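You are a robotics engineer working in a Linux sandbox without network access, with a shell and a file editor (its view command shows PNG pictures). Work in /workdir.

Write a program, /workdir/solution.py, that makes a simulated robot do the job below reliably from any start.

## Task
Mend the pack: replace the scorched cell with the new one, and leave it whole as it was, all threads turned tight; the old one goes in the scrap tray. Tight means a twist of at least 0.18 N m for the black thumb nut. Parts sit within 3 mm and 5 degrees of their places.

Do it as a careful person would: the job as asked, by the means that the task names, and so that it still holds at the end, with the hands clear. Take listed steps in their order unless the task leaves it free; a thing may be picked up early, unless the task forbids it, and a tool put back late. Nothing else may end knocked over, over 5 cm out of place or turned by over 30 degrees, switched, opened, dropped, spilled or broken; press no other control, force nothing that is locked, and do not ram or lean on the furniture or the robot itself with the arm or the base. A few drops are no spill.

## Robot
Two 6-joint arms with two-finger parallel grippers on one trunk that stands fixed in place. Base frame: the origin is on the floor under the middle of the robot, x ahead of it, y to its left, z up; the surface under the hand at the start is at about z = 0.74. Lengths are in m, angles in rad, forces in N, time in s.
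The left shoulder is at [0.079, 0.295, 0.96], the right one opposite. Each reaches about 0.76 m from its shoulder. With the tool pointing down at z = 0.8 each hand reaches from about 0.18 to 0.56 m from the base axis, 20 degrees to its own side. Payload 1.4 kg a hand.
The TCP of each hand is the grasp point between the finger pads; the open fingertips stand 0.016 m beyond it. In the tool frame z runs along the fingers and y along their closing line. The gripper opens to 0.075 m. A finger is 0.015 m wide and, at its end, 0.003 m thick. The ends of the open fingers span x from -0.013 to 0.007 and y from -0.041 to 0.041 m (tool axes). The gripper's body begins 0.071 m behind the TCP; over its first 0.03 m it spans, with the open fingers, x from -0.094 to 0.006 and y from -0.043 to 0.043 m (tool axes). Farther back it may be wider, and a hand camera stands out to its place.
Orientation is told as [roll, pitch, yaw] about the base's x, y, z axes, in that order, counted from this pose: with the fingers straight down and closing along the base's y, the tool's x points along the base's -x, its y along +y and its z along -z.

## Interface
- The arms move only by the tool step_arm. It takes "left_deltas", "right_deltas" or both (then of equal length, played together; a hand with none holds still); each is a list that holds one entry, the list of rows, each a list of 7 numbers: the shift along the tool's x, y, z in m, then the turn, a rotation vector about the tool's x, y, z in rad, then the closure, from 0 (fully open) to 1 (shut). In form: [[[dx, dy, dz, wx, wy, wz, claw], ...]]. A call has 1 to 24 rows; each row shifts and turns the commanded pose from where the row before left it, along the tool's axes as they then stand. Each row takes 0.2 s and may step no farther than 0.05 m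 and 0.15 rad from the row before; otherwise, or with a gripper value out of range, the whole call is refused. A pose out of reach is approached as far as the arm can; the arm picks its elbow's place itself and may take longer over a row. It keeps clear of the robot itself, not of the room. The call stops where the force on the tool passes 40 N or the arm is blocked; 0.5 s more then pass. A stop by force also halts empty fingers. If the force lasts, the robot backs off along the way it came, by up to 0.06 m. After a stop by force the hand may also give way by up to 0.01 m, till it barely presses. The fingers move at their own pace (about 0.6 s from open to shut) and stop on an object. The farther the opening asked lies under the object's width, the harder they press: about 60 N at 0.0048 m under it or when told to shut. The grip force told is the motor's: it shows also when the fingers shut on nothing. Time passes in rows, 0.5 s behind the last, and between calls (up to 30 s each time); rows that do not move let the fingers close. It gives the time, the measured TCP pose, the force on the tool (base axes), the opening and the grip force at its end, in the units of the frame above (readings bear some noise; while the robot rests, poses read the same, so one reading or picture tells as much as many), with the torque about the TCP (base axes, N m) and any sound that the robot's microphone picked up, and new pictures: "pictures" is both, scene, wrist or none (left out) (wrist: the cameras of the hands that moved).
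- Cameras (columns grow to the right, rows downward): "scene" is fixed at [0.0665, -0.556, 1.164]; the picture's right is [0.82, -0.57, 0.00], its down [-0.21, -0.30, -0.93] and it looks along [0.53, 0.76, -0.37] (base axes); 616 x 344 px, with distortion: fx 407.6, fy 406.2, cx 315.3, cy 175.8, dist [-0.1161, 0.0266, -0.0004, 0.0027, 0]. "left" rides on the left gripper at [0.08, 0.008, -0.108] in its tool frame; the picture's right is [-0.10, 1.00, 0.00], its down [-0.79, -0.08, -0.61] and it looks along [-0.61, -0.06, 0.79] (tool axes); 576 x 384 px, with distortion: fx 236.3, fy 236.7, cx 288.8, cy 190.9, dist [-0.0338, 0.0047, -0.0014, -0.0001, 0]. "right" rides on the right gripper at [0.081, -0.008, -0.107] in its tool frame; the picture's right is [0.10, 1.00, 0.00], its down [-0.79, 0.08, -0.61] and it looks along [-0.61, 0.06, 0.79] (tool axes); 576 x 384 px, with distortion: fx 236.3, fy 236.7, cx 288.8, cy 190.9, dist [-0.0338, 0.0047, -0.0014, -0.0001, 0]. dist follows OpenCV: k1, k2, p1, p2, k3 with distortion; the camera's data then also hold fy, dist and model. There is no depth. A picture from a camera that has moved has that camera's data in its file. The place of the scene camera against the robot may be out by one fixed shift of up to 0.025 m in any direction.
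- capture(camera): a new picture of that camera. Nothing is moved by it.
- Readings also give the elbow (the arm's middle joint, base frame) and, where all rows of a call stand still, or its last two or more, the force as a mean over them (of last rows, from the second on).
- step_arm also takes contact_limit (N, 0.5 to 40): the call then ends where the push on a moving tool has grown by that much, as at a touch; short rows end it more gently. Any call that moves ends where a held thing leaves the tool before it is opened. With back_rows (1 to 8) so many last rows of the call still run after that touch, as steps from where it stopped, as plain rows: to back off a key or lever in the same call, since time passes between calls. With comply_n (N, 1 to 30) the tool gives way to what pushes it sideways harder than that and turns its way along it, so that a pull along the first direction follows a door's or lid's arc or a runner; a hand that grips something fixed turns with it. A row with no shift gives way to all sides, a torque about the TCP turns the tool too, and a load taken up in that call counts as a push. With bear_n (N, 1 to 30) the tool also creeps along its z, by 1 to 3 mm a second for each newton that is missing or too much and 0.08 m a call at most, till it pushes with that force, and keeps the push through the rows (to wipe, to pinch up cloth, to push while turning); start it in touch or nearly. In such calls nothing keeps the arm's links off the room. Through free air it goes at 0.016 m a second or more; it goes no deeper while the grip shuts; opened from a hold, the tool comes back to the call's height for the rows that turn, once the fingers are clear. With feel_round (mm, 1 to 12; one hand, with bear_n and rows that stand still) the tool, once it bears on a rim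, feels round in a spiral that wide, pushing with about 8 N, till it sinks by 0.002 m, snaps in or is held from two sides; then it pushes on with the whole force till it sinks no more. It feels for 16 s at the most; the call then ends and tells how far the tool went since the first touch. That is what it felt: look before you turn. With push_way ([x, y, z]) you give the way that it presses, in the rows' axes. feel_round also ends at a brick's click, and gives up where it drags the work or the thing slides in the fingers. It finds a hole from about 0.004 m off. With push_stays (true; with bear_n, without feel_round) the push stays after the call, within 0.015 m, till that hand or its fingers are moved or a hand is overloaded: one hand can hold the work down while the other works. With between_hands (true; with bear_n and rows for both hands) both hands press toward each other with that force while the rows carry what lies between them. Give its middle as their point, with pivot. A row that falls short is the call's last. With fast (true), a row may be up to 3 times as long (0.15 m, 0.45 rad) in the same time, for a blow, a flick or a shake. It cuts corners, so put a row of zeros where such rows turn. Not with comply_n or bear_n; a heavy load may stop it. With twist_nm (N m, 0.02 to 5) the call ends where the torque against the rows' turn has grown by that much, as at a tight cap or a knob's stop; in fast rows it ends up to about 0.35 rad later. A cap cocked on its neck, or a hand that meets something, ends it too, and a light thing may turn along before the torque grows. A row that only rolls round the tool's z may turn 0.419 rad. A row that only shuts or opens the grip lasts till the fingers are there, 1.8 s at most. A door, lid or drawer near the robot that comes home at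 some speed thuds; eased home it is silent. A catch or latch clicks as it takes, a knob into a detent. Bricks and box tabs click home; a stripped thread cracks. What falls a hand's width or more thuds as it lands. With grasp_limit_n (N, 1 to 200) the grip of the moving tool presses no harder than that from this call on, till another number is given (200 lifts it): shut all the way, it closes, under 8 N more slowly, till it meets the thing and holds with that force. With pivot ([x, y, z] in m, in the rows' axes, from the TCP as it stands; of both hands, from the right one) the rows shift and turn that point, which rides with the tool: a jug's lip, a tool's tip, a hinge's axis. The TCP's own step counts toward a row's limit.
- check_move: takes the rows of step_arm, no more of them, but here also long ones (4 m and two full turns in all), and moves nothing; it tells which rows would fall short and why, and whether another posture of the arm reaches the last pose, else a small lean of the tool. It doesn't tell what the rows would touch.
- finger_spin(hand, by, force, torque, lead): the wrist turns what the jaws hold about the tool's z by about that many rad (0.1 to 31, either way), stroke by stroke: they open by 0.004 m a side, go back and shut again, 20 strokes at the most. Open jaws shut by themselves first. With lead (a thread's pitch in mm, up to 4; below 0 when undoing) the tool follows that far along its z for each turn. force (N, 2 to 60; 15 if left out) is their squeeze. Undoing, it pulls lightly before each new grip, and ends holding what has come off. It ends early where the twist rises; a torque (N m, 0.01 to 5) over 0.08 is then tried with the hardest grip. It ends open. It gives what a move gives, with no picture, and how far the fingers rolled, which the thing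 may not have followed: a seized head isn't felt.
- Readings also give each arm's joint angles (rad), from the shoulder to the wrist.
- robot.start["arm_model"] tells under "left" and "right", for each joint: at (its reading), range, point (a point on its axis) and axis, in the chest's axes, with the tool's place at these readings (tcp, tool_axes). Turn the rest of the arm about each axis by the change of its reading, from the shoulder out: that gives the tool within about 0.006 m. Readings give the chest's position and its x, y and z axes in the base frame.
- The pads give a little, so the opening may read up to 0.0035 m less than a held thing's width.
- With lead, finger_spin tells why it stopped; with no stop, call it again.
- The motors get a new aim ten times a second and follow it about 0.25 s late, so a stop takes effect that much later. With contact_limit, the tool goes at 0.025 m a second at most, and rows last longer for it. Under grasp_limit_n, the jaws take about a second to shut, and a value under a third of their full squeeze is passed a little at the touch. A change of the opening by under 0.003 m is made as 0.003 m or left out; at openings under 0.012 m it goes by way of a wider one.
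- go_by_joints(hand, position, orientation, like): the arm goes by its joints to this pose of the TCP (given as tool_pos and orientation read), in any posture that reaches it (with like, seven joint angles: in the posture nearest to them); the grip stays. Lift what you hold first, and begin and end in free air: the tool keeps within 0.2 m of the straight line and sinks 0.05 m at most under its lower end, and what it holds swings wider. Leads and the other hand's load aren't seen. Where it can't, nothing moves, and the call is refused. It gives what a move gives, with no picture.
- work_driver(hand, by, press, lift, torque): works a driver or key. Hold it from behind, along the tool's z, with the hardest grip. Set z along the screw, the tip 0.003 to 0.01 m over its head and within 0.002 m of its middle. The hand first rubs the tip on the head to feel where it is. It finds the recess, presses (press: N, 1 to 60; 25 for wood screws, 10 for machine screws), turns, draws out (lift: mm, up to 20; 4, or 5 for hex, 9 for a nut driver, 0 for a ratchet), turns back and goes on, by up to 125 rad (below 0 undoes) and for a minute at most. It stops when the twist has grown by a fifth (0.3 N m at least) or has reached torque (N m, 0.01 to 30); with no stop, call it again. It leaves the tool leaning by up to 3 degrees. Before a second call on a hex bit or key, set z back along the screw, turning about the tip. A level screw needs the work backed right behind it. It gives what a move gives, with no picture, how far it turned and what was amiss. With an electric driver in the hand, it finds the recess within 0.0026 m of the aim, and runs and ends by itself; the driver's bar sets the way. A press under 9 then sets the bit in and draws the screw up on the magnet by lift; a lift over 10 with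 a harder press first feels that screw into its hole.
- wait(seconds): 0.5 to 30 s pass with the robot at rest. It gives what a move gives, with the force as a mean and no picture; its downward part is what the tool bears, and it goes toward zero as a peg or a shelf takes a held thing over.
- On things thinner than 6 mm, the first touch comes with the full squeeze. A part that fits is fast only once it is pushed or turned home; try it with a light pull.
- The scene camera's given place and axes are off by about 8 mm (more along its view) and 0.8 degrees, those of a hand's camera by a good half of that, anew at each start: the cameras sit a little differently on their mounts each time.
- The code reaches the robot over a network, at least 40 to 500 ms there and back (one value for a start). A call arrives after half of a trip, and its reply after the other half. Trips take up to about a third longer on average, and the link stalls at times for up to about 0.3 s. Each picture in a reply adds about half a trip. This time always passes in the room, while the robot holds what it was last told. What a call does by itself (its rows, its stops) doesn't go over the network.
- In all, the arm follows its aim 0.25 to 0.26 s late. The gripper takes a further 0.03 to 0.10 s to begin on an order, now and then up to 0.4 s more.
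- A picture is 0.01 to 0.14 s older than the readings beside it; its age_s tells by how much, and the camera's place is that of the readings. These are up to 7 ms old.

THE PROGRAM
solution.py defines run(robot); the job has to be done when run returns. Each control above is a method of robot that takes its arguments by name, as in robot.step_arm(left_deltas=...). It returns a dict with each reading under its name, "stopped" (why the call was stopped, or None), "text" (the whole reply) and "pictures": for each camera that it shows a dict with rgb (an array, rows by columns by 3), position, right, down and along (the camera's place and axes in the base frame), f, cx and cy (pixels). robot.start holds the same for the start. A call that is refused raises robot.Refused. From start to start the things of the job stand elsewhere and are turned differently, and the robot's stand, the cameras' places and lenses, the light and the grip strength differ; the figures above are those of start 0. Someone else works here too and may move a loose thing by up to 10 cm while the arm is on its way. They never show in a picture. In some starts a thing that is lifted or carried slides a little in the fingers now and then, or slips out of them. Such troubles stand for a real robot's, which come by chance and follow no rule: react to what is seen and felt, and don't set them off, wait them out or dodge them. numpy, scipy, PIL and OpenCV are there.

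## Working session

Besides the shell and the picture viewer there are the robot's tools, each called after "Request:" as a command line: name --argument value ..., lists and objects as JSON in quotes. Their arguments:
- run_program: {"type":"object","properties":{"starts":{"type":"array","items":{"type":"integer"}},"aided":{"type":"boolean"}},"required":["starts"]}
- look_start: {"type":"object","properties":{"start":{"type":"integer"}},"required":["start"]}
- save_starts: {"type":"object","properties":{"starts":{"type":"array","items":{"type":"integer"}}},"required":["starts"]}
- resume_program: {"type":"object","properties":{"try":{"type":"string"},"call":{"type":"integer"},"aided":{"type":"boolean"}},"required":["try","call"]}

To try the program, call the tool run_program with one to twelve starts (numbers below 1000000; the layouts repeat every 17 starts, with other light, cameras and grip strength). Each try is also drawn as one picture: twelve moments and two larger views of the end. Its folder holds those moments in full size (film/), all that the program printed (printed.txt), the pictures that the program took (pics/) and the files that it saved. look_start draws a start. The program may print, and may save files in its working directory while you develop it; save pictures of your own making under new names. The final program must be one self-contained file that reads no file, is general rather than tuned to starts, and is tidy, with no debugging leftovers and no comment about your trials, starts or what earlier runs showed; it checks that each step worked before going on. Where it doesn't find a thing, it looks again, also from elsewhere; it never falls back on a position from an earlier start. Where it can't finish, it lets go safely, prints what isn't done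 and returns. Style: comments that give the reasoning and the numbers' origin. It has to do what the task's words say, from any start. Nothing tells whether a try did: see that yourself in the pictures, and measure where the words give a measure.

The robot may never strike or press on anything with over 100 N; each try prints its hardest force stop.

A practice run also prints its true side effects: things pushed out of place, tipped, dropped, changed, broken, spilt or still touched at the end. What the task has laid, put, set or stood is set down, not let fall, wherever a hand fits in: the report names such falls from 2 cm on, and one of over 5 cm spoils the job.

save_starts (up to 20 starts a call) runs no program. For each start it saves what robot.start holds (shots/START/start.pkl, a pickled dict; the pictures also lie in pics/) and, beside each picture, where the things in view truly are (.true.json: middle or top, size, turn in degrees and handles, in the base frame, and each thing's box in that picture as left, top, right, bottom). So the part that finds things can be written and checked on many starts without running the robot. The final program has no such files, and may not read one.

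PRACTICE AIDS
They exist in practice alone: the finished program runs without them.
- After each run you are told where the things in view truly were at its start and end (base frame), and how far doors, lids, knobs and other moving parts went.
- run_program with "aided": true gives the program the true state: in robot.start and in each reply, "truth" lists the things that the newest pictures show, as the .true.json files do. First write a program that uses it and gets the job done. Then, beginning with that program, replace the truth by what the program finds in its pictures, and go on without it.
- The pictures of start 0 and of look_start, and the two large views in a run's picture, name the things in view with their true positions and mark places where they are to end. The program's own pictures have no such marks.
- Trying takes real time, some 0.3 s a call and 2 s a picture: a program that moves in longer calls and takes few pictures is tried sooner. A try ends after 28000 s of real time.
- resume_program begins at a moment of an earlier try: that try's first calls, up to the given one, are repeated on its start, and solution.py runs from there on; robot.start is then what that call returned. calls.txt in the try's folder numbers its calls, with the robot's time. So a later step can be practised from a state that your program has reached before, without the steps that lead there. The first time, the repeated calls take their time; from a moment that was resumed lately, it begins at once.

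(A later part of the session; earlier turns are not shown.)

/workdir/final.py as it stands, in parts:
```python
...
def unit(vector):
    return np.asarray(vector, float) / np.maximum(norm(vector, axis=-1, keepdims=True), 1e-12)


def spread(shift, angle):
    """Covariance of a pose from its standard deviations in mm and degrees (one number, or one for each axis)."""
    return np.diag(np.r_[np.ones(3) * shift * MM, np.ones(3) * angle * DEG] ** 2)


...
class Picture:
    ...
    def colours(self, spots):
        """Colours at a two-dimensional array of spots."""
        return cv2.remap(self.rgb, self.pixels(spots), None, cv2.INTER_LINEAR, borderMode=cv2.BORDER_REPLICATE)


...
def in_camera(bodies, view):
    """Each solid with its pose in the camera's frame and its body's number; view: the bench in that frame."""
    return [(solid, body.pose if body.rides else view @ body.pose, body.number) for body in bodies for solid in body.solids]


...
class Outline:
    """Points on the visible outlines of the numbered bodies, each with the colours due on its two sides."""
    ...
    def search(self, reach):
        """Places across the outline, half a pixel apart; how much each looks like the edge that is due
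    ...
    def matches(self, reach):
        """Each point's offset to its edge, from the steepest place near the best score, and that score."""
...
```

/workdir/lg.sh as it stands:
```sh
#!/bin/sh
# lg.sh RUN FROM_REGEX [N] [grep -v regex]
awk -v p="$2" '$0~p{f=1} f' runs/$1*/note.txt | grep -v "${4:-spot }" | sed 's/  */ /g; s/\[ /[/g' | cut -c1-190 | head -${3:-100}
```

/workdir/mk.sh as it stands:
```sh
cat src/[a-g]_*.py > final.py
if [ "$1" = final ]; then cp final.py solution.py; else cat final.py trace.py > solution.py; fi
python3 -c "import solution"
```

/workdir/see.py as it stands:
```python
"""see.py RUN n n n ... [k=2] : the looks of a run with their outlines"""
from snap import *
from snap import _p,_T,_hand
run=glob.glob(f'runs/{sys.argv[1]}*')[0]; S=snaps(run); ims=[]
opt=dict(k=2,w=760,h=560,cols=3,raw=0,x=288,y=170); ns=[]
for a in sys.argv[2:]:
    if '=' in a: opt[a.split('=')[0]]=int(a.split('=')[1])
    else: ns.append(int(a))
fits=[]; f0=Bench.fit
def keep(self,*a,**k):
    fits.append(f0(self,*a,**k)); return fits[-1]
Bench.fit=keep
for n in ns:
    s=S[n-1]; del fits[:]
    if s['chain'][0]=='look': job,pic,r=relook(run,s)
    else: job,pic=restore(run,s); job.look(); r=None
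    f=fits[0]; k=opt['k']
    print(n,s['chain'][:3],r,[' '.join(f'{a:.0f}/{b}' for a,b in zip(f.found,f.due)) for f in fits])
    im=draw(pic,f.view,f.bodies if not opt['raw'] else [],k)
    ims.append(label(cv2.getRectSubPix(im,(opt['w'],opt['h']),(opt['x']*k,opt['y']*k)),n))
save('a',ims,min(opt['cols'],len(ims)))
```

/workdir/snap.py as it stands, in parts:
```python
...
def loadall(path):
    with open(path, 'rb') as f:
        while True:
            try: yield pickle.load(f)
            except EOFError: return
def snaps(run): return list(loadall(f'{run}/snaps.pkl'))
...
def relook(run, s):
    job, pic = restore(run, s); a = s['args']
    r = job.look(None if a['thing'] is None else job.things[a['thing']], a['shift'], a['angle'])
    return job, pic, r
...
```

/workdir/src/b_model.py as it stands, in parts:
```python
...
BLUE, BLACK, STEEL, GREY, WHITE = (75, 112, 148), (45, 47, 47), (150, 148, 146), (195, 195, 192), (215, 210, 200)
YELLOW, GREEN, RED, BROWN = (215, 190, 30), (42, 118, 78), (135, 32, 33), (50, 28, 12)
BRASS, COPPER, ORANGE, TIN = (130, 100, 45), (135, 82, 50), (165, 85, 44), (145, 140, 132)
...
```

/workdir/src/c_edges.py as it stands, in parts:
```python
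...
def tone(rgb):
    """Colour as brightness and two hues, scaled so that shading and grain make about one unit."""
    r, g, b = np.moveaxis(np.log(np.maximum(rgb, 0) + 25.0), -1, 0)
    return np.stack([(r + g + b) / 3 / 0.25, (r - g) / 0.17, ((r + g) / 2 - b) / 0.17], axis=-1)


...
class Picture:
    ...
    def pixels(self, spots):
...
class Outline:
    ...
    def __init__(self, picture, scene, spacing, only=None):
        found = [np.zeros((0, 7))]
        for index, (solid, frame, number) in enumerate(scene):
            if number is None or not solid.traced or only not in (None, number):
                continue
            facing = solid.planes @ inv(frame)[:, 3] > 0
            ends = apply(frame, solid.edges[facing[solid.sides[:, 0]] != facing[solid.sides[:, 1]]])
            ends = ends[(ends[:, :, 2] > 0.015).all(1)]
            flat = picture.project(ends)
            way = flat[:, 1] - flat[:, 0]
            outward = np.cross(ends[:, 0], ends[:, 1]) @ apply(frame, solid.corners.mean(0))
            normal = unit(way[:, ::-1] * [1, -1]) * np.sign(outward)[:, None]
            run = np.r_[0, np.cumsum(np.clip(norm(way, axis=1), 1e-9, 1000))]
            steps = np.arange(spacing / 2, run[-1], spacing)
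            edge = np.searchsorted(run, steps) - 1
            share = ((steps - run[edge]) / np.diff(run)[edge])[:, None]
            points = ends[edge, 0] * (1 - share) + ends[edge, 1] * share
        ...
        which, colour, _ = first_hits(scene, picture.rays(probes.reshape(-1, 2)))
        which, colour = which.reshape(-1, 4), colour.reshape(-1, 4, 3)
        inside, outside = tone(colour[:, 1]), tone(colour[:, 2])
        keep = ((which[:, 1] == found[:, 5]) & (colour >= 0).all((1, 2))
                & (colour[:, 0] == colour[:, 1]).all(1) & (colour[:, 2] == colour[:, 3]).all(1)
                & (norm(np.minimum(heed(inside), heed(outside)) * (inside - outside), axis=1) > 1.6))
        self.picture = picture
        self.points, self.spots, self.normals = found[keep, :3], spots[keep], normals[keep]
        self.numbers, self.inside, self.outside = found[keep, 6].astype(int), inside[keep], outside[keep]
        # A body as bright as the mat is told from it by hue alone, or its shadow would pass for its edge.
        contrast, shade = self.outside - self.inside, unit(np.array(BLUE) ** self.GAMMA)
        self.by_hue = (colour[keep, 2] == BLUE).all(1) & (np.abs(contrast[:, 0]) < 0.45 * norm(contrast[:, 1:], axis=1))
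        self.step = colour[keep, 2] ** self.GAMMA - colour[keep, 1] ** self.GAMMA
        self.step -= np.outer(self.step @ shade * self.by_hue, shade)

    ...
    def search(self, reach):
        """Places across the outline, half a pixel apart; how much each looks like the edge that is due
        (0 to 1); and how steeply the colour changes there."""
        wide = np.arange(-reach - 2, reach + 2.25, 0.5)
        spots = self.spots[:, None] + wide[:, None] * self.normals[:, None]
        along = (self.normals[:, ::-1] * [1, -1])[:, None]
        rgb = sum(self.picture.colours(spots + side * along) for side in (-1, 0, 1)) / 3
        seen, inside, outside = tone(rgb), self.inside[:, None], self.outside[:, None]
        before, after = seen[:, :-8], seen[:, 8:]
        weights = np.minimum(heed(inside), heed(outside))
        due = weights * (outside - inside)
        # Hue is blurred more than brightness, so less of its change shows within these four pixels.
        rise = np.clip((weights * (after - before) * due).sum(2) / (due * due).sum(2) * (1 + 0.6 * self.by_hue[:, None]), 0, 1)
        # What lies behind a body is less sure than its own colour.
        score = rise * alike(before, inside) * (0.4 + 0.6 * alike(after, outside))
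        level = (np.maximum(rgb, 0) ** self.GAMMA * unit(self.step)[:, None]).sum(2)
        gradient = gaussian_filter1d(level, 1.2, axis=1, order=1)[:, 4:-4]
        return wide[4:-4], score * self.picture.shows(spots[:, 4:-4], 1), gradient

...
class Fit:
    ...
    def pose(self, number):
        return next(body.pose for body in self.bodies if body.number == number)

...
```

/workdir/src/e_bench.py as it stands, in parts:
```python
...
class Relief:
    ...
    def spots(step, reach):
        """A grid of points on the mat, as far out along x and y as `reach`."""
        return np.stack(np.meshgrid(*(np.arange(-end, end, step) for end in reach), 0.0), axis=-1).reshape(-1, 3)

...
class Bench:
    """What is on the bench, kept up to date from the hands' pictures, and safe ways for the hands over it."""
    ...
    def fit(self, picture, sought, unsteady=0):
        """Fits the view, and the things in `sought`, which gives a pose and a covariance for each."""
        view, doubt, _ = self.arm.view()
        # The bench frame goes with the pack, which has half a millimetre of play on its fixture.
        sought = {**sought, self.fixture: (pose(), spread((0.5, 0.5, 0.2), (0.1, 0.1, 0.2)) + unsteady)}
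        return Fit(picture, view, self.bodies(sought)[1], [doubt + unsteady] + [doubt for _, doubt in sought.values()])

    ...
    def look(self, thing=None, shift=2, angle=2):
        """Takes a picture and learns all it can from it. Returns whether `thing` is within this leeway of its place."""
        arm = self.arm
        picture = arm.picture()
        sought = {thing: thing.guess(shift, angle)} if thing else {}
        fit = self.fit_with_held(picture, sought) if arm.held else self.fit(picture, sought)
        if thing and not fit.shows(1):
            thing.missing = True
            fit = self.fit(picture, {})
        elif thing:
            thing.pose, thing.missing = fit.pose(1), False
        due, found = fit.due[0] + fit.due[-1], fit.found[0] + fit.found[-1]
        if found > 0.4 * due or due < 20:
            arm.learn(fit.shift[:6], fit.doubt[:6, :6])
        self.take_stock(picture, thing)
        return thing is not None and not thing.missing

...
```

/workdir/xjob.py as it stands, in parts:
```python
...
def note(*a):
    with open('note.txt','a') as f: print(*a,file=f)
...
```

View /workdir/v/a.png

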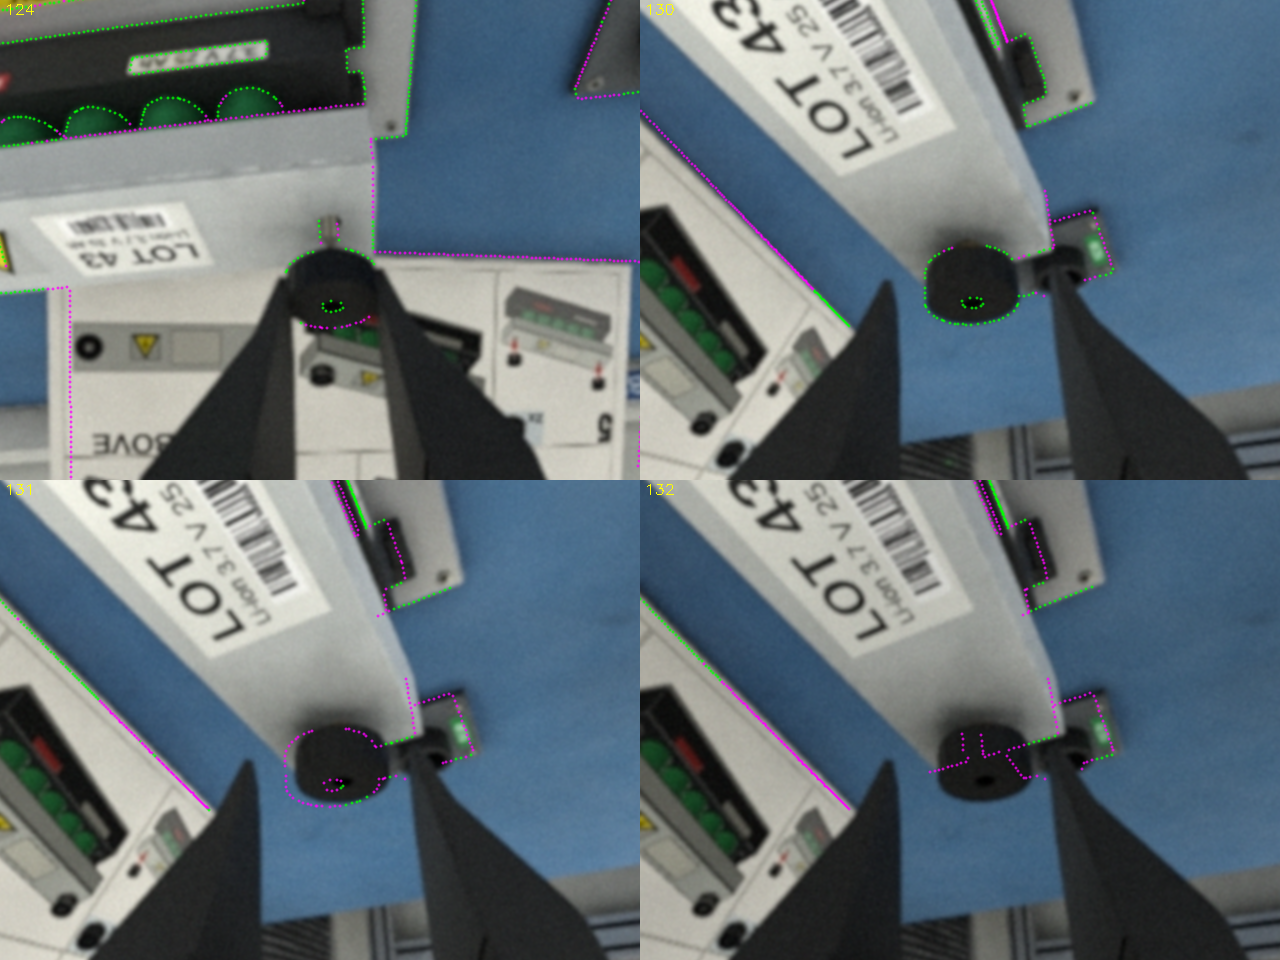

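```bash
cd /workdir && export OMP_NUM_THREADS=1 OPENBLAS_NUM_THREADS=1 && ./lg.sh 022_start19 'persist.find the scorched' 36 'best_goal\|-> \[\| \. '; echo; ./lg.sh 022_start35 'persist.check' 60 'best_goal\|-> \[\|XX' | tail -32
```

```text
 623.9 c297 persist(find the scorched cell, outer)
 623.9 c297 find_scorched()
 630.4 c300 fit 458/553 285/301 view [-0.7 -0.2 -0.6] [0.1 -0.1 0.1]
 630.4 c300 look#60 left <-58.9 -0.5 152.4 yaw -0 tilt 25 roll -0>
 630.4 c300 persist(put the scorched cell in the tray, outer)
 630.4 c300 scrap()
 630.4 c300 fetch(scorched cell, Goals(15))
 630.4 c300 detours(scorched cell, array(2, 72))
 630.4 c300 -> (array([[-inf, -inf, -inf, -inf, -inf, -inf, -inf, -inf, -in
 630.4 c300 pick(scorched cell, <-0.0 0.0 50.0 yaw -75 tilt 25 roll 0>)
 640.5 c303 fit 419/525 38/68 431/513 view [-0.2 0.1 0.8] [-0.1 -0. 0.1]
 640.5 c303 look#61 left <-1.1 -30.5 90.0 yaw -75 tilt 25 roll -0> scorched cell True [-0.2 -29.7 11.9 | -0.0 0.2 0.0]
 642.4 c305 fit 428/520 36/67 432/510 view [0.3 -0.6 -0.3] [0. 0. 0.]
 642.4 c305 look#62 left <-0.8 -30.5 90.1 yaw -75 tilt 25 roll -0> scorched cell True [-0.2 -29.4 11.9 | 0.1 0.1 0.0]
 644.6 c307 fit 407/579 35/69 363/458 view [-0. -0.7 -0.2] [0.1 0.1 -0.1]
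 644.6 c307 look#63 left <1.0 -29.0 62.7 yaw -75 tilt 25 roll 0> scorched cell True [-0.3 -29.6 12.0 | 0.3 0.2 0.0]
 656.2 c318 fit 312/360 60/96 318/377 view [-0.4 0.7 0.8] [-0.1 -0.1 0.1]
 656.2 c318 fit 313/361 58/90 319/377 view [-0.4 0.7 0.8] [-0.1 -0.1 0.1]
 656.2 c318 fit 312/361 57/87 319/377 view [-0.4 0.7 0.8] [-0.1 -0.1 0.1]
 656.2 c318 look#64 left <-0.0 -28.1 125.6 yaw -75 tilt 24 roll -1> HELD [-0.1 -29.0 77.2 | -0.0 0.4 0.0] slid [0.2 -0.6 0.1 | -0.3 -0.0 -0.0]
 656.2 c318 detours(scorched cell, array(2, 72))
 656.2 c318 -> (array([[-inf, -inf, -inf, -inf, -inf, -inf, -inf, -inf, -in cpu 2.1
 656.2 c318 set_down(scorched cell, [-220.0 130.0 0.0 | 0.0 0.0 90.0])
 666.2 c320 fit 210/271 65/92 75/158 view [0.1 0.3 0.5] [-0.2 0.2 -0. ]
 666.2 c320 look#65 left <-221.9 129.3 123.6 yaw 15 tilt 24 roll -0> HELD [-219.9 129.8 74.9 | -0.7 -1.2 89.4] slid [0.5 -2.3 -0.1 | -2.2 -0.4 0.0]
 668.7 c322 fit 189/259 65/91 119/158 view [-0.1 -0.1 -0.1] [0. -0. 0.]
 668.7 c322 look#66 left <-219.8 131.3 79.7 yaw 15 tilt 23 roll -0> HELD [-218.7 131.8 31.0 | 0.0 -0.5 90.2] slid [0.6 -2.4 -0.1 | -2.3 -0.6 0.0]
 670.0 c323 lower([-220.0 130.0 0.0 | 0.0 0.0 90.0], array(11,))
 675.4 c330 -> False
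 675.4 c330 let_go(0.0000)
 677.2 c332 fit 123/150 45/99 132/155 view [0. -0.1 -0. ] [-0. -0. 0.]
 677.2 c332 look#67 left <-220.6 130.0 48.9 yaw 15 tilt 22 roll -0> scorched cell True [-221.2 130.0 -0.4 | -0.2 0.2 89.6]
 677.2 c332 use(right)
 683.7 c333 pick(scorched cell, <0.0 0.0 50.0 yaw -45 tilt 35 roll 0>)
 690.9 c336 fit 276/384 45/110 204/282 view [0.5 0.9 -0.2] [-0.1 -0. 0.2]
 690.9 c336 fit 276/386 202/283 view [0.4 1. -0.4] [-0.1 -0. 0.2]

1508.7 c763 -> 0.0964
1510.1 c764 . l 1 <0.5 -86.6 109.8 yaw 40 tilt 30 roll -0> lag [0.3 0.4 0.3] w 47.9 F [6.7 -6.3 -0.5] Tz 0.01
1511.8 c765 . l 1 <0.2 -86.2 110.1 yaw 40 tilt 30 roll -0> lag [0. 0.7 0.6] w 27.1 F [5.3 -5.8 0.1] Tz 0.06
1513.3 c766 STOP stopped in row 3 (left hand): the torque grew by the amount asked; the commanded pose is now the measured one
1513.3 c766 . l 18 <2.8 -85.8 109.5 yaw 26 tilt 31 roll -0> lag [0. 0. 0.] w 26.1 F [-3.6 3.3 -0.2] Tz -0.12
1513.3 c766 is_tight(right nut, Strokes(left tilt 30 -105..40))
1514.8 c767 . l 4 <1.6 -86.1 109.3 yaw 25 tilt 31 roll -1> lag [1.5 0.8 -0.4] w 26.1 F [4.4 -3.4 -0.1] Tz 0.22
1516.3 c768 . l 4 <1.9 -85.9 109.4 yaw 21 tilt 31 roll -1> lag [1.7 0.9 -0.3] w 26.4 F [4.4 -3.8 1.3] Tz 0.38
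1517.9 c769 . l 4 <2.2 -85.9 109.4 yaw 18 tilt 31 roll -1> lag [2. 1. -0.3] w 26.4 F [1.5 -2.2 -0.5] Tz 0.52
1517.9 c769 -> True
1519.0 c770 . l 1 <0.8 -85.5 109.9 yaw 16 tilt 30 roll 0> lag [0.7 1.4 0.4] w 48.5 F [5.6 -5.2 0.4] Tz 0.04
1519.0 c770 nut_height(right nut)
1519.9 c771 fit 491/536 41/62 280/306 view [0.5 -0.2 0.2] [-0. 0.1 0.1]
1519.9 c771 look#159 left <-0.4 -85.8 109.0 yaw 16 tilt 30 roll 0> right nut True [-0.0 -87.3 96.1 | 0.1 -0.1 0.0]
1519.9 c771 -> 0.0961
1522.7 c772 . l 8 <-129.5 19.1 199.7 yaw 1 tilt 5 roll 0> lag [0.5 -1.4 -0.2] w 48.5 F [-2.6 0.4 -1.6] Tz 0.04
1523.8 c773 . l 1 <-131.2 19.3 200.2 yaw 1 tilt 5 roll 0> lag [-1.3 -0.8 0.5] w 74.9 F [1. -0.6 -0.9] Tz -0.03
1524.7 c774 fit 220/227 126/162 view [0. -0.2 0.1] [0. -0.1 0.1]
1524.7 c774 look#160 left <-131.1 19.3 200.4 yaw 1 tilt 5 roll 0>
1526.0 c775 fit 127/136 88/88 114/162 view [0.1 0. 0.1] [0. -0. -0.]
1526.0 c775 look#161 left <-131.1 19.3 200.5 yaw 1 tilt 5 roll 0> cover True [0.3 -0.4 70.7 | 0.1 0.4 -0.1]
1527.2 c776 fit 201/209 14/15 118/162 view [0. -0. 0.] [0. -0. -0.]
1527.2 c776 look#162 left <-131.1 19.3 200.5 yaw 1 tilt 5 roll 0> left nut True [-0.1 87.2 96.0 | -0.0 -0.0 0.0]
1528.5 c777 fit 215/224 0/0 116/162 view [0. -0. 0.1] [0. -0. 0.]
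1528.5 c777 fit 215/224 116/162 view [0. -0. 0.1] [0. -0. 0.]
1528.5 c777 look#163 left <-131.1 19.3 200.6 yaw 1 tilt 5 roll 0> right nut False [0.0 -87.0 96.0 | 0.0 0.0 0.0]
1528.5 c777 !! check: Unfinished the right nut isn't in its place
1528.5 c777 !! persist: Unfinished the right nut isn't in its place
1528.5 c777 retire()
1531.8 c778 . l 11 <-297.4 368.2 261.8 yaw 48 tilt 3 roll 2> lag [-2.2 1. 0.6] w 74.9 F [2.1 2.4 1.4] Tz 0.02
1532.8 c779 . r 1 <-291.3 -560.2 261.7 yaw -47 tilt 1 roll 0> lag [-0.8 1.9 -1.1] w 46.2 F [-0.3 0.8 -0.6] Tz 0.01
1532.8 c779 cpu total 130.517983256
```

```bash
cd /workdir && export OMP_NUM_THREADS=1 OPENBLAS_NUM_THREADS=1 && python3 see.py 022_start19 63 65 67 68 k=3 w=600 h=520 cols=2 y=120; ./lg.sh 022_start19 'look#68' 400 'best_goal\|-> \[\| \. \| fit ' | grep spot | cut -c1-60 | head -20
```

```text
63 ['look', '_looked', 'watch'] True ['407/579 35/69 363/458']
65 ['look', '_looked', 'set_down'] False ['210/271 65/92 75/158']
67 ['look', '_looked', 'watch'] True ['123/150 45/99 132/155']
68 ['look', '_looked', 'watch'] False ['276/384 45/110 204/282', '276/386 202/283']
 694.3 c339 spot scorched cell 0.28 cpu 3.6
 701.3 c342 spot scorched cell 0.28 cpu 2.4
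 706.6 c344 spot scorched cell 0.28 cpu 2.1
 711.3 c346 spot scorched cell 0.28 cpu 1.7
 716.6 c348 spot scorched cell 0.28 cpu 3.3
 722.3 c350 spot scorched cell 0.28 cpu 3.1
 729.9 c352 spot scorched cell 0.28 cpu 1.4
 733.9 c354 spot scorched cell 0.28 cpu 1.3
 738.7 c356 spot scorched cell 0.28 cpu 2.7
 749.2 c360 spot scorched cell 0.28 cpu 1.4
 753.4 c362 spot scorched cell 0.28 cpu 1.5
 757.5 c364 spot scorched cell 0.28 cpu 1.2
 763.1 c366 spot scorched cell 0.28 cpu 3.2
 769.6 c368 spot scorched cell 0.28 cpu 2.8
 774.8 c370 spot scorched cell 0.28 cpu 2.0
 780.7 c372 spot scorched cell 0.28 cpu 2.5
 786.8 c374 spot scorched cell 0.28 cpu 3.1
```

View /workdir/v/a.png

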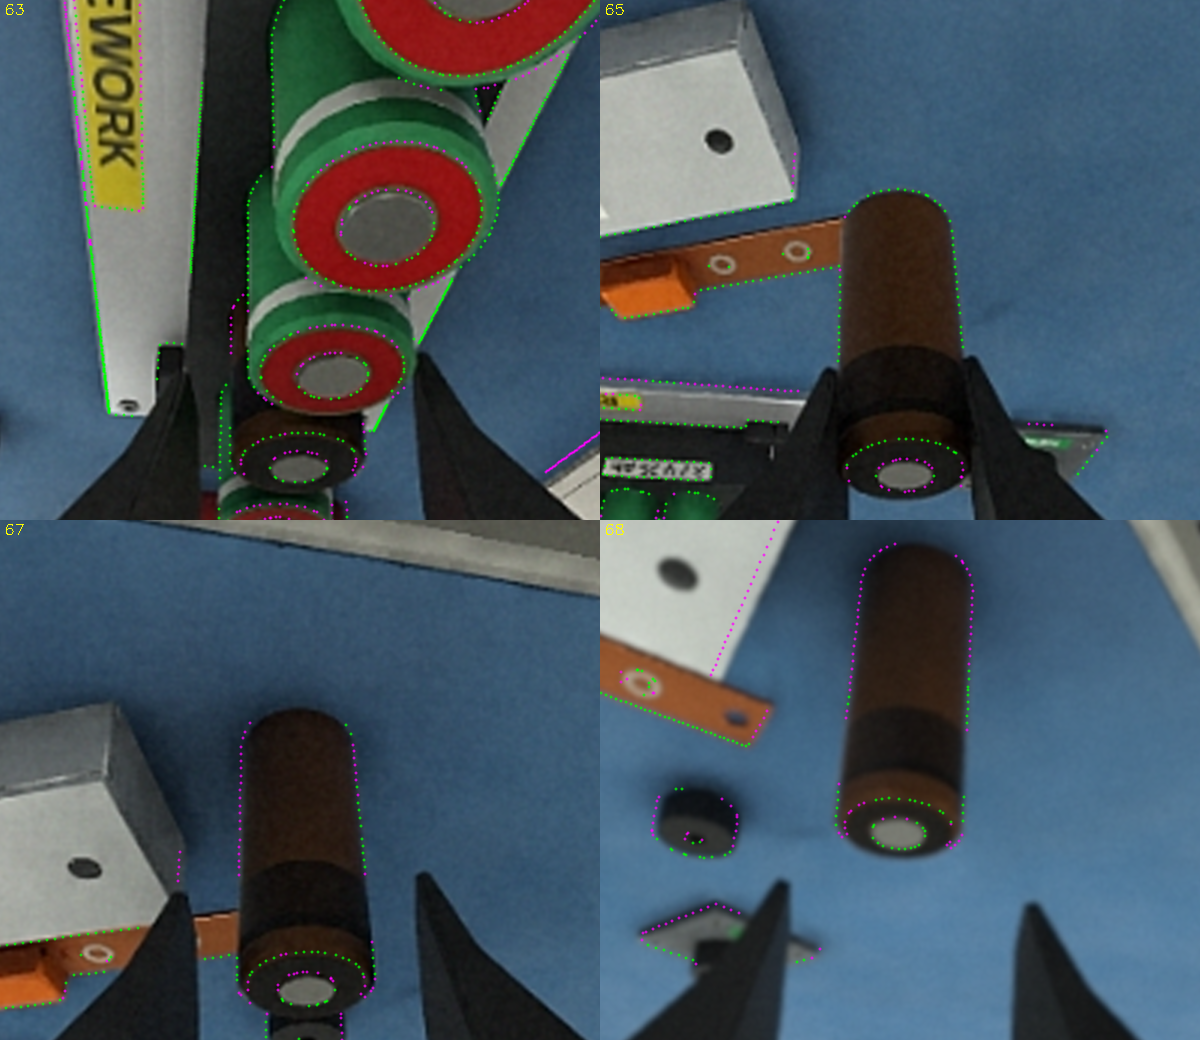

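```bash
cd /workdir && export OMP_NUM_THREADS=1 OPENBLAS_NUM_THREADS=1 && cat > t18.py <<'E'
from snap import *
run=glob.glob('runs/022_start19')[0]; S=snaps(run)
fits=[]; f0=Bench.fit
def keep(self,*a,**k):
    fits.append(f0(self,*a,**k)); return fits[-1]
Bench.fit=keep
for n in (65,67,68):
    del fits[:]
    job,pic,r=relook(run,S[n-1]); f=fits[0]
    o=Outline(pic,in_camera(f.bodies,f.view),2.5); own=np.flatnonzero(o.numbers==1)
    off,sc=o.matches(2)
    print(n)
    for i in own[2:60:9]:
        prof=pic.colours((o.spots[i]+np.array([-5,-3,-2,-1,0,1,2,4])[:,None]*o.normals[i])[None])[0].round().astype(int)
        print('  ',' '.join('%d,%d,%d'%tuple(p) for p in prof),'| off %.1f sc %.2f hue %d'%(off[i],sc[i],o.by_hue[i]))
E
python3 t18.py
```

```text
65
   62,44,34 67,51,43 69,56,50 71,68,71 77,90,107 78,106,134 73,109,141 76,111,146 | off -0.1 sc 0.31 hue 0
   59,36,23 61,38,31 64,46,42 59,54,60 78,87,109 74,97,128 67,98,132 67,103,135 | off -0.3 sc 0.47 hue 0
   57,36,21 57,37,25 51,35,27 47,45,45 64,78,94 72,100,129 65,101,134 67,106,142 | off -0.1 sc 0.59 hue 0
   67,42,30 65,45,35 61,46,43 60,56,65 68,83,105 70,98,130 63,97,134 64,100,137 | off -0.2 sc 0.49 hue 0
   62,46,38 63,48,42 65,53,50 67,60,67 85,96,115 83,109,140 76,109,146 74,112,149 | off -0.2 sc 0.29 hue 0
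   26,27,25 23,23,22 23,24,23 56,59,59 100,106,112 106,118,131 97,116,136 84,111,139 | off -0.7 sc 0.06 hue 0
   25,25,24 28,29,26 26,25,23 27,23,19 32,25,18 30,18,10 27,12,4 29,15,7 | off 0.2 sc 0.71 hue 0
67
   36,27,22 43,38,35 48,46,48 56,59,68 58,67,86 51,66,90 46,65,90 43,61,86 | off -1.1 sc 0.15 hue 0
   27,23,23 33,31,33 28,27,34 28,33,43 29,41,54 27,41,58 29,44,60 34,50,69 | off -0.8 sc 0.05 hue 0
   48,35,28 48,35,34 49,40,42 50,49,58 53,62,81 59,79,108 51,79,111 53,83,113 | off 0.1 sc 0.22 hue 0
   45,35,31 38,26,19 27,18,15 32,32,39 59,75,96 77,105,137 71,104,139 69,102,137 | off 0.0 sc 0.50 hue 0
   37,33,30 45,35,31 32,26,26 34,38,47 58,76,96 76,105,135 71,104,139 69,103,138 | off -0.0 sc 0.29 hue 0
   23,19,18 35,28,28 38,32,36 43,43,54 54,66,86 62,83,113 60,87,121 56,85,119 | off 0.0 sc 0.13 hue 0
   32,33,29 52,48,43 28,25,25 6,12,19 53,70,90 66,92,123 61,92,127 60,95,131 | off -0.0 sc 0.17 hue 0
68
   19,17,16 17,16,18 17,19,23 18,24,32 22,31,43 24,37,50 25,39,54 29,44,60 | off -0.2 sc 0.05 hue 0
   34,27,24 35,31,30 37,36,39 41,46,53 45,56,70 45,62,81 45,64,87 47,71,97 | off -0.5 sc 0.09 hue 0
   47,33,26 50,38,36 51,44,47 54,57,70 61,76,98 65,89,118 64,94,127 60,93,126 | off -0.1 sc 0.28 hue 0
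   42,31,27 42,34,33 44,39,43 45,47,56 45,55,70 44,60,80 42,63,87 44,68,94 | off -0.4 sc 0.13 hue 0
   21,18,17 17,15,17 15,16,21 17,21,30 22,30,41 24,36,49 26,38,53 29,44,59 | off -0.3 sc 0.05 hue 0
   45,32,26 46,37,35 51,47,49 57,61,71 61,76,95 61,85,112 60,90,121 59,91,124 | off -0.4 sc 0.22 hue 0
   52,40,31 66,50,39 66,54,50 68,66,73 74,86,105 77,103,130 75,110,143 73,112,149 | off 0.0 sc 0.33 hue 0
```

```bash
cd /workdir && export OMP_NUM_THREADS=1 OPENBLAS_NUM_THREADS=1 && cat > t19.py <<'E'
from snap import *
np.set_printoptions(precision=3,suppress=True)
run=glob.glob('runs/022_start21')[0]
for i,x in enumerate(loadall(run+'/tape.pkl')):
    if i==0: print(np.array(x['arm_model']['left']['range']).T)
    if 510<=i<=512: print(i,x[2]['left_joint angles'],x[2]['left_tool_pos'],x[2]['left_orientation']); 
    if i==511: print(x[2]['text'][:700]); print(np.array(x[1]['left_deltas'][0])[[0,1,6,-2,-1]])
    if i>512: break
E
python3 t19.py
python3 - <<'E'
import re,glob,numpy as np
for f in sorted(glob.glob('/workdir/runs/02[12]*/note.txt')):
    for l in open(f):
        m=re.search(r'lag \[(.*?)\]',l)
        if m:
            v=np.array(m.group(1).split(),float)
            if np.linalg.norm(v)>6.5 and not ('start21' in f and float(l[:7])>1480): print(f[14:25],' '.join(l.split())[:130])
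E
```

```text
[[-2.583 -1.536  0.     0.035 -1.536  0.035 -2.059]
 [ 3.019  2.059  0.     3.054  1.536  3.107  2.059]]
510 [0.742, 0.824, 0.0, 1.234, 0.583, 2.0, 0.621] [0.4892, -0.0308, 0.8532] [0.023, -0.646, -0.018]
511 [0.515, 1.189, 0.0, 0.539, 1.295, 0.915, -1.237] [0.4868, -0.0203, 0.8484] [-0.112, -0.658, -1.754]
clock: 1074.2
left_tool_pos: [0.4868, -0.0203, 0.8484]
left_orientation: [-0.112, -0.658, -1.754]
left_force: [-2.6, -0.3, -3.6]
left_torque: [0.07, 0.04, 0.07]
left_grip_width: 0.0269
left_gripper_force: 32.4
left_joint angles: [0.515, 1.189, 0.0, 0.539, 1.295, 0.915, -1.237]
left_elbow: [0.2908, 0.1701, 1.059]
right_tool_pos: [0.2025, -0.4567, 1.0089]
right_orientation: [0.003, -0.005, -0.787]
right_force: [-0.1, 0.4, -0.7]
right_torque: [-0.04, -0.01, -0.03]
right_grip_width: 0.0462
right_gripper_force: 0.1
right_joint angles: [-0.827, -0.061, 0.0, 1.77, 1.429, 1.567, -0.04]
right_elbow: [0.0629, -0.303, 1.2231]
left joints allow a turn about the tool's z of: [0.698, 0.0]
chest position: 
[[-0.     0.001 -0.002  0.078  0.011  0.103  1.   ]
 [ 0.     0.001  0.     0.089 -0.     0.11   1.   ]
 [-0.     0.001 -0.     0.09  -0.001  0.109  1.   ]
 [-0.001  0.001 -0.001  0.089 -0.002  0.11   1.   ]
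 [-0.001  0.001 -0.001  0.089 -0.001  0.11   1.   ]]
512 [0.513, 1.187, 0.0, 0.515, 1.276, 0.899, -1.243] [0.4946, -0.0263, 0.8573] [-0.056, -0.686, -1.793]
022_start19 577.5 c255 . l 9 <-170.9 -2.2 81.9 yaw -70 tilt 30 roll -1> lag [-0.9 -1.1 -7.1] w 47.8 F [ 4.5 -0.9 -2.2] Tz -0.07
022_start21 1074.2 c511 . l 13 <-6.9 -79.3 102.3 yaw -104 tilt 38 roll -2> lag [-7.3 5.7 -8.4] w 26.9 F [-2.6 -0.3 -3.6] Tz 0.07
022_start35 833.4 c391 . l 1 <-76.9 260.1 50.1 yaw -31 tilt 61 roll 1> lag [2.4 0.6 6.3] w 25.1 F [ 1.1 -0.5 3.1] Tz 0.05
022_start35 834.3 c392 . l 1 <-76.3 259.3 49.9 yaw -31 tilt 61 roll 1> lag [ 3. -0.2 7.6] w 25.1 F [ 1.1 -0.1 2.2] Tz 0.04
022_start35 835.3 c393 . l 1 <-76.8 259.8 49.8 yaw -31 tilt 61 roll 1> lag [2.5 0.2 9. ] w 25.1 F [2. 1. 2.2] Tz 0.04
022_start35 836.2 c394 . l 1 <-76.9 259.6 49.7 yaw -30 tilt 61 roll 1> lag [ 2.5 -0. 10.4] w 25.1 F [0.2 0.7 4.4] Tz 0.01
```

```bash
cd /workdir && export OMP_NUM_THREADS=1 OPENBLAS_NUM_THREADS=1 && cat reg.py && time python3 reg.py 022_start19 022_start35 > reg0.txt; cat reg0.txt | cut -c1-220
```

```text
"""reg.py RUN... : re-look and list qualities"""
from snap import *
from snap import _p,_T,_hand
fits=[]; f0=Bench.fit
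def keep(self,*a,**k):
    fits.append(f0(self,*a,**k)); return fits[-1]
Bench.fit=keep
for r in sys.argv[1:]:
    run=glob.glob(f'runs/{r}*')[0]; rows={}; L=[]
    for s in snaps(run):
        if s['chain'][0]!='look': continue
        del fits[:]
        job,pic=restore(run,s)
        for t in job.things:
            if t.seated: t.missing=False
        a=s['args']; th=None if a['thing'] is None else job.things[a['thing']]
        ok=job.look(th,a['shift'],a['angle']); f=fits[0]
        L.append((f.found[0]+f.found[-1],f.due[0]+f.due[-1]))
        if th: rows.setdefault(th.name,[]).append('%d:%.0f'%(s['n'],100*f.quality(1))+('/%.0f'%(100*f.support[1]) if hasattr(f,'support') else '')+('' if ok else '!'))
        if job.arm.held: rows.setdefault('held '+job.arm.held.name,[]).append('%d:%.0f'%(s['n'],100*f.quality(len(f.due)-2))+('*'*(len(fits)-1)))
    L=np.array(L); print(run,'landmarks %.3f'%(L[:,0].sum()/L[:,1].sum()),'worst',np.sort(L[:,0]/np.maximum(L[:,1],1)+(L[:,1]<20))[:5].round(2)*100)
    for k,v in rows.items(): print('  ',k,' '.join(v))
runs/022_start19 landmarks 0.816 worst [57. 59. 66. 66. 67.]
   left nut 22:87/63 23:90/70 24:91/75 25:97/89 26:98/95 31:62/34
   held left nut 28:97 29:72 30:100
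   right nut 35:89/74 36:85/77 37:98/95 38:98/95 39:97/91 40:97/94 45:66/26
   held right nut 42:67 43:89 44:80
   cover 46:96/93 47:97/94 48:94/88 52:98/92
   held cover 49:88 50:96 51:96
   contact strip 53:94/89 54:95/90 55:87/72 59:92/79
   held contact strip 56:76* 57:91 58:91
   scorched cell 61:56/28 62:54/35 63:51/29 67:45/16 68:41/8!
   held scorched cell 64:62** 65:71 66:71
runs/022_start35 landmarks 0.827 worst [43. 44. 47. 49. 50.]
   left nut 25:96/88 26:93/81 27:99/96 28:98/95 29:97/91 34:76/57 139:93/84 140:95/87 141:64/36 147:91/73 151:91/77 152:84/60 153:79/50 154:100/100 162:70/90
   held left nut 31:100 32:100 33:100 142:100 143:100 144:100 145:100 146:98
   right nut 38:97/94 39:99/96 40:99/96 41:93/86 42:97/93 43:94/86 48:84/67 122:100/100 123:100/100 124:94/90 130:99/95 134:97/91 135:100/100 136:100/100 137:95/88 138:97/88 158:89/64 159:66/51 163:0/100!
   held right nut 45:100 46:100 47:100 125:100 126:100 127:71 128:80 129:96
   cover 49:98/97 50:96/92 51:97/89 55:98/94 113:100/100 114:99/98 115:98/94 121:94/82 161:100/100
   held cover 52:97 53:97 54:96 116:98 117:87* 118:97 119:95 120:94
   contact strip 56:91/84 57:90/83 58:87/66 62:91/76 104:85/81 105:93/87 106:91/79 112:80/55
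   held contact strip 59:82 60:90 61:89 107:91 108:92 109:74 110:79 111:82
   scorched cell 64:67/55 65:66/40 66:56/45 70:77/63
   held scorched cell 67:69 68:81 69:82
   scrap tray 68:99/89 69:85/38
   new cell 71:90/77 72:93/83 73:84/62 79:97/91 80:96/87 81:87/53 87:90/67 88:97/90 89:100/100 90:96/86 94:73/22 95:88/79 96:87/75 97:79/52 103:57/42
   held new cell 74:82 82:83 83:91 84:92 85:86 86:89 91:100 92:74 93:77 98:83 99:83 100:79 101:78 102:52**
real	1m10.949s
user	1m9.018s
sys	0m0.343s
```

```bash
cd /workdir && export OMP_NUM_THREADS=1 OPENBLAS_NUM_THREADS=1 && cat > ed.py <<'E'
def sub(f,a,b):
    s=open('/workdir/src/'+f).read(); assert s.count(a)==1,(f,s.count(a),a); open('/workdir/src/'+f,'w').write(s.replace(a,b))
E
python3 - <<'E'
from ed import sub
sub('c_edges.py','''            ends = ends[(ends[:, :, 2] > 0.015).all(1)]
''','''            cuts = np.linspace(ends[:, 0], ends[:, 1], 9 if len(ends) < 20 else 2, axis=1)  # a long edge may pass by the camera
            ends = np.stack([cuts[:, :-1], cuts[:, 1:]], axis=2).reshape(-1, 2, 3)
            ends = ends[(ends[:, :, 2] > 0.015).all(1)]
''')
sub('c_edges.py','''        self.numbers, self.inside, self.outside = found[keep, 6].astype(int), inside[keep], outside[keep]
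        # A body as bright as the mat is told from it by hue alone, or its shadow would pass for its edge.
        contrast, shade = self.outside - self.inside, unit(np.array(BLUE) ** self.GAMMA)
        self.by_hue = (colour[keep, 2] == BLUE).all(1) & (np.abs(contrast[:, 0]) < 0.45 * norm(contrast[:, 1:], axis=1))
        self.step = colour[keep, 2] ** self.GAMMA - colour[keep, 1] ** self.GAMMA
''','''        self.numbers, own, other = found[keep, 6].astype(int), colour[keep, 1], colour[keep, 2]
        # Hue is blurred more than brightness: two pixels from an edge, a fifth of it comes from the other side.
        bleed = 0.2 * (other - own - (other - own).mean(1, keepdims=True))
        self.inside, self.outside = tone(own + bleed), tone(other - bleed)
        # A body as bright as the mat is told from it by hue alone, or its shadow would pass for its edge.
        contrast, shade = (outside - inside)[keep], unit(np.array(BLUE) ** self.GAMMA)
        self.by_hue = (other == BLUE).all(1) & (np.abs(contrast[:, 0]) < 0.45 * norm(contrast[:, 1:], axis=1))
        self.step = other ** self.GAMMA - own ** self.GAMMA
''')
sub('c_edges.py','''        # Hue is blurred more than brightness, so less of its change shows within these four pixels.
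        rise = np.clip((weights * (after - before) * due).sum(2) / (due * due).sum(2) * (1 + 0.6 * self.by_hue[:, None]), 0, 1)
''','''        rise = np.clip((weights * (after - before) * due).sum(2) / (due * due).sum(2), 0, 1)
''')
sub('b_model.py','(50, 28, 12)','(50, 33, 22)')
sub('e_bench.py','''        # The bench frame goes with the pack, which has half a millimetre of play on its fixture.
        sought = {**sought, self.fixture: (pose(), spread((0.5, 0.5, 0.2), (0.1, 0.1, 0.2)) + unsteady)}
''','''        # The bench frame goes with the pack's base. That has some play on its fixture, and the cover has on the base.
        loose = {self.fixture: (pose(), spread((0.5, 0.5, 0.2), (0.1, 0.1, 0.2)) + unsteady)}
        if self.cover.seated and self.cover not in sought:
            loose[self.cover] = self.cover.seat, spread((0.7, 0.7, 0.3), (0.15, 0.6, 0.4))
        sought = {**sought, **loose}
''')
sub('e_bench.py','''        due, found = fit.due[0] + fit.due[-1], fit.found[0] + fit.found[-1]
        if found > 0.4 * due or due < 20:
''','''        if fit.found.sum() > 0.4 * fit.due.sum() or fit.due.sum() < 20:
''')
E
sed -i 's/L.append((f.found\[0\]+f.found\[-1\],f.due\[0\]+f.due\[-1\]))/k=bool(th)+bool(job.arm.held); L.append((f.found[0]+f.found[k+1:].sum(),f.due[0]+f.due[k+1:].sum()))/; s/f.quality(len(f.due)-2)/f.quality(k)/' reg.py
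sh mk.sh; time python3 reg.py 022_start19 022_start35 | cut -c1-220
```

```text
runs/022_start19 landmarks 0.845 worst [68. 69. 70. 72. 72.]
   left nut 22:85/60 23:90/70 24:90/72 25:97/89 26:98/95 31:99/95
   held left nut 28:97 29:75 30:100
   right nut 35:95/91 36:92/84 37:100/100 38:100/100 39:98/96 40:97/92 45:86/53
   held right nut 42:62** 43:98 44:93
   cover 46:97/93 47:96/90 48:99/96 52:100/100
   held cover 49:98 50:96 51:100
   contact strip 53:98/96 54:97/91 55:86/66 59:74/41
   held contact strip 56:69 57:93 58:84
   scorched cell 61:75/30 62:68/28 63:64/26 67:83/71 68:93/84
   held scorched cell 64:73 65:76 66:75
runs/022_start35 landmarks 0.872 worst [57. 60. 71. 74. 74.]
   left nut 25:96/88 26:93/81 27:97/92 28:97/91 29:97/91 34:97/92 139:100/100 140:100/100 141:100/100 147:91/73 151:93/82 152:82/57 153:79/50 154:100/100 162:70/90
   held left nut 31:100 32:100 33:100 142:100 143:100 144:100 145:100 146:95
   right nut 38:93/84 39:94/87 40:99/96 41:95/91 42:94/85 43:94/87 48:94/85 122:100/100 123:100/100 124:100/100 130:97/92 134:100/100 135:100/100 136:100/100 137:98/96 138:100/100 158:89/64 159:69/51 163:0/100!
   held right nut 45:100 46:100 47:100 125:100 126:100 127:70 128:80 129:96
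   cover 49:100/100 50:99/94 51:99/96 55:100/100 113:100/100 114:100/100 115:100/100 121:99/95 161:100/100
   held cover 52:100 53:100 54:99 116:100 117:93* 118:98 119:97 120:98
   contact strip 56:96/90 57:96/88 58:85/50 62:78/40 104:84/78 105:91/83 106:71/42 112:85/53
   held contact strip 59:90 60:88 61:85 107:87 108:88 109:76 110:87 111:88
   scorched cell 64:73/48 65:80/41 66:59/46 70:85/74
   held scorched cell 67:73* 68:78 69:77
   scrap tray 68:99/89 69:91/50
   new cell 71:90/77 72:92/81 73:85/65 79:97/91 80:96/87 81:95/79 87:90/64 88:97/90 89:100/100 90:96/86 94:86/74 95:92/84 96:88/79 97:79/54 103:74/65
   held new cell 74:89 82:92 83:90 84:93 85:87 86:90 91:100 92:73 93:80 98:84 99:88 100:85 101:81 102:79
real	1m3.826s
user	1m2.879s
sys	0m0.269s
```

```bash
cd /workdir && export OMP_NUM_THREADS=1 OPENBLAS_NUM_THREADS=1 && python3 see.py 022_start35 106 62 102 66 k=2 w=600 h=480 cols=2 y=120
```

```text
106 ['look', '_looked', 'watch'] True ['336/407 188/263 214/221']
62 ['look', '_looked', 'watch'] True ['325/408 220/281 206/218']
102 ['look', '_looked', 'insert'] False ['432/541 41/52 200/264']
66 ['look', '_looked', 'watch'] True ['290/384 41/69 160/248']
```

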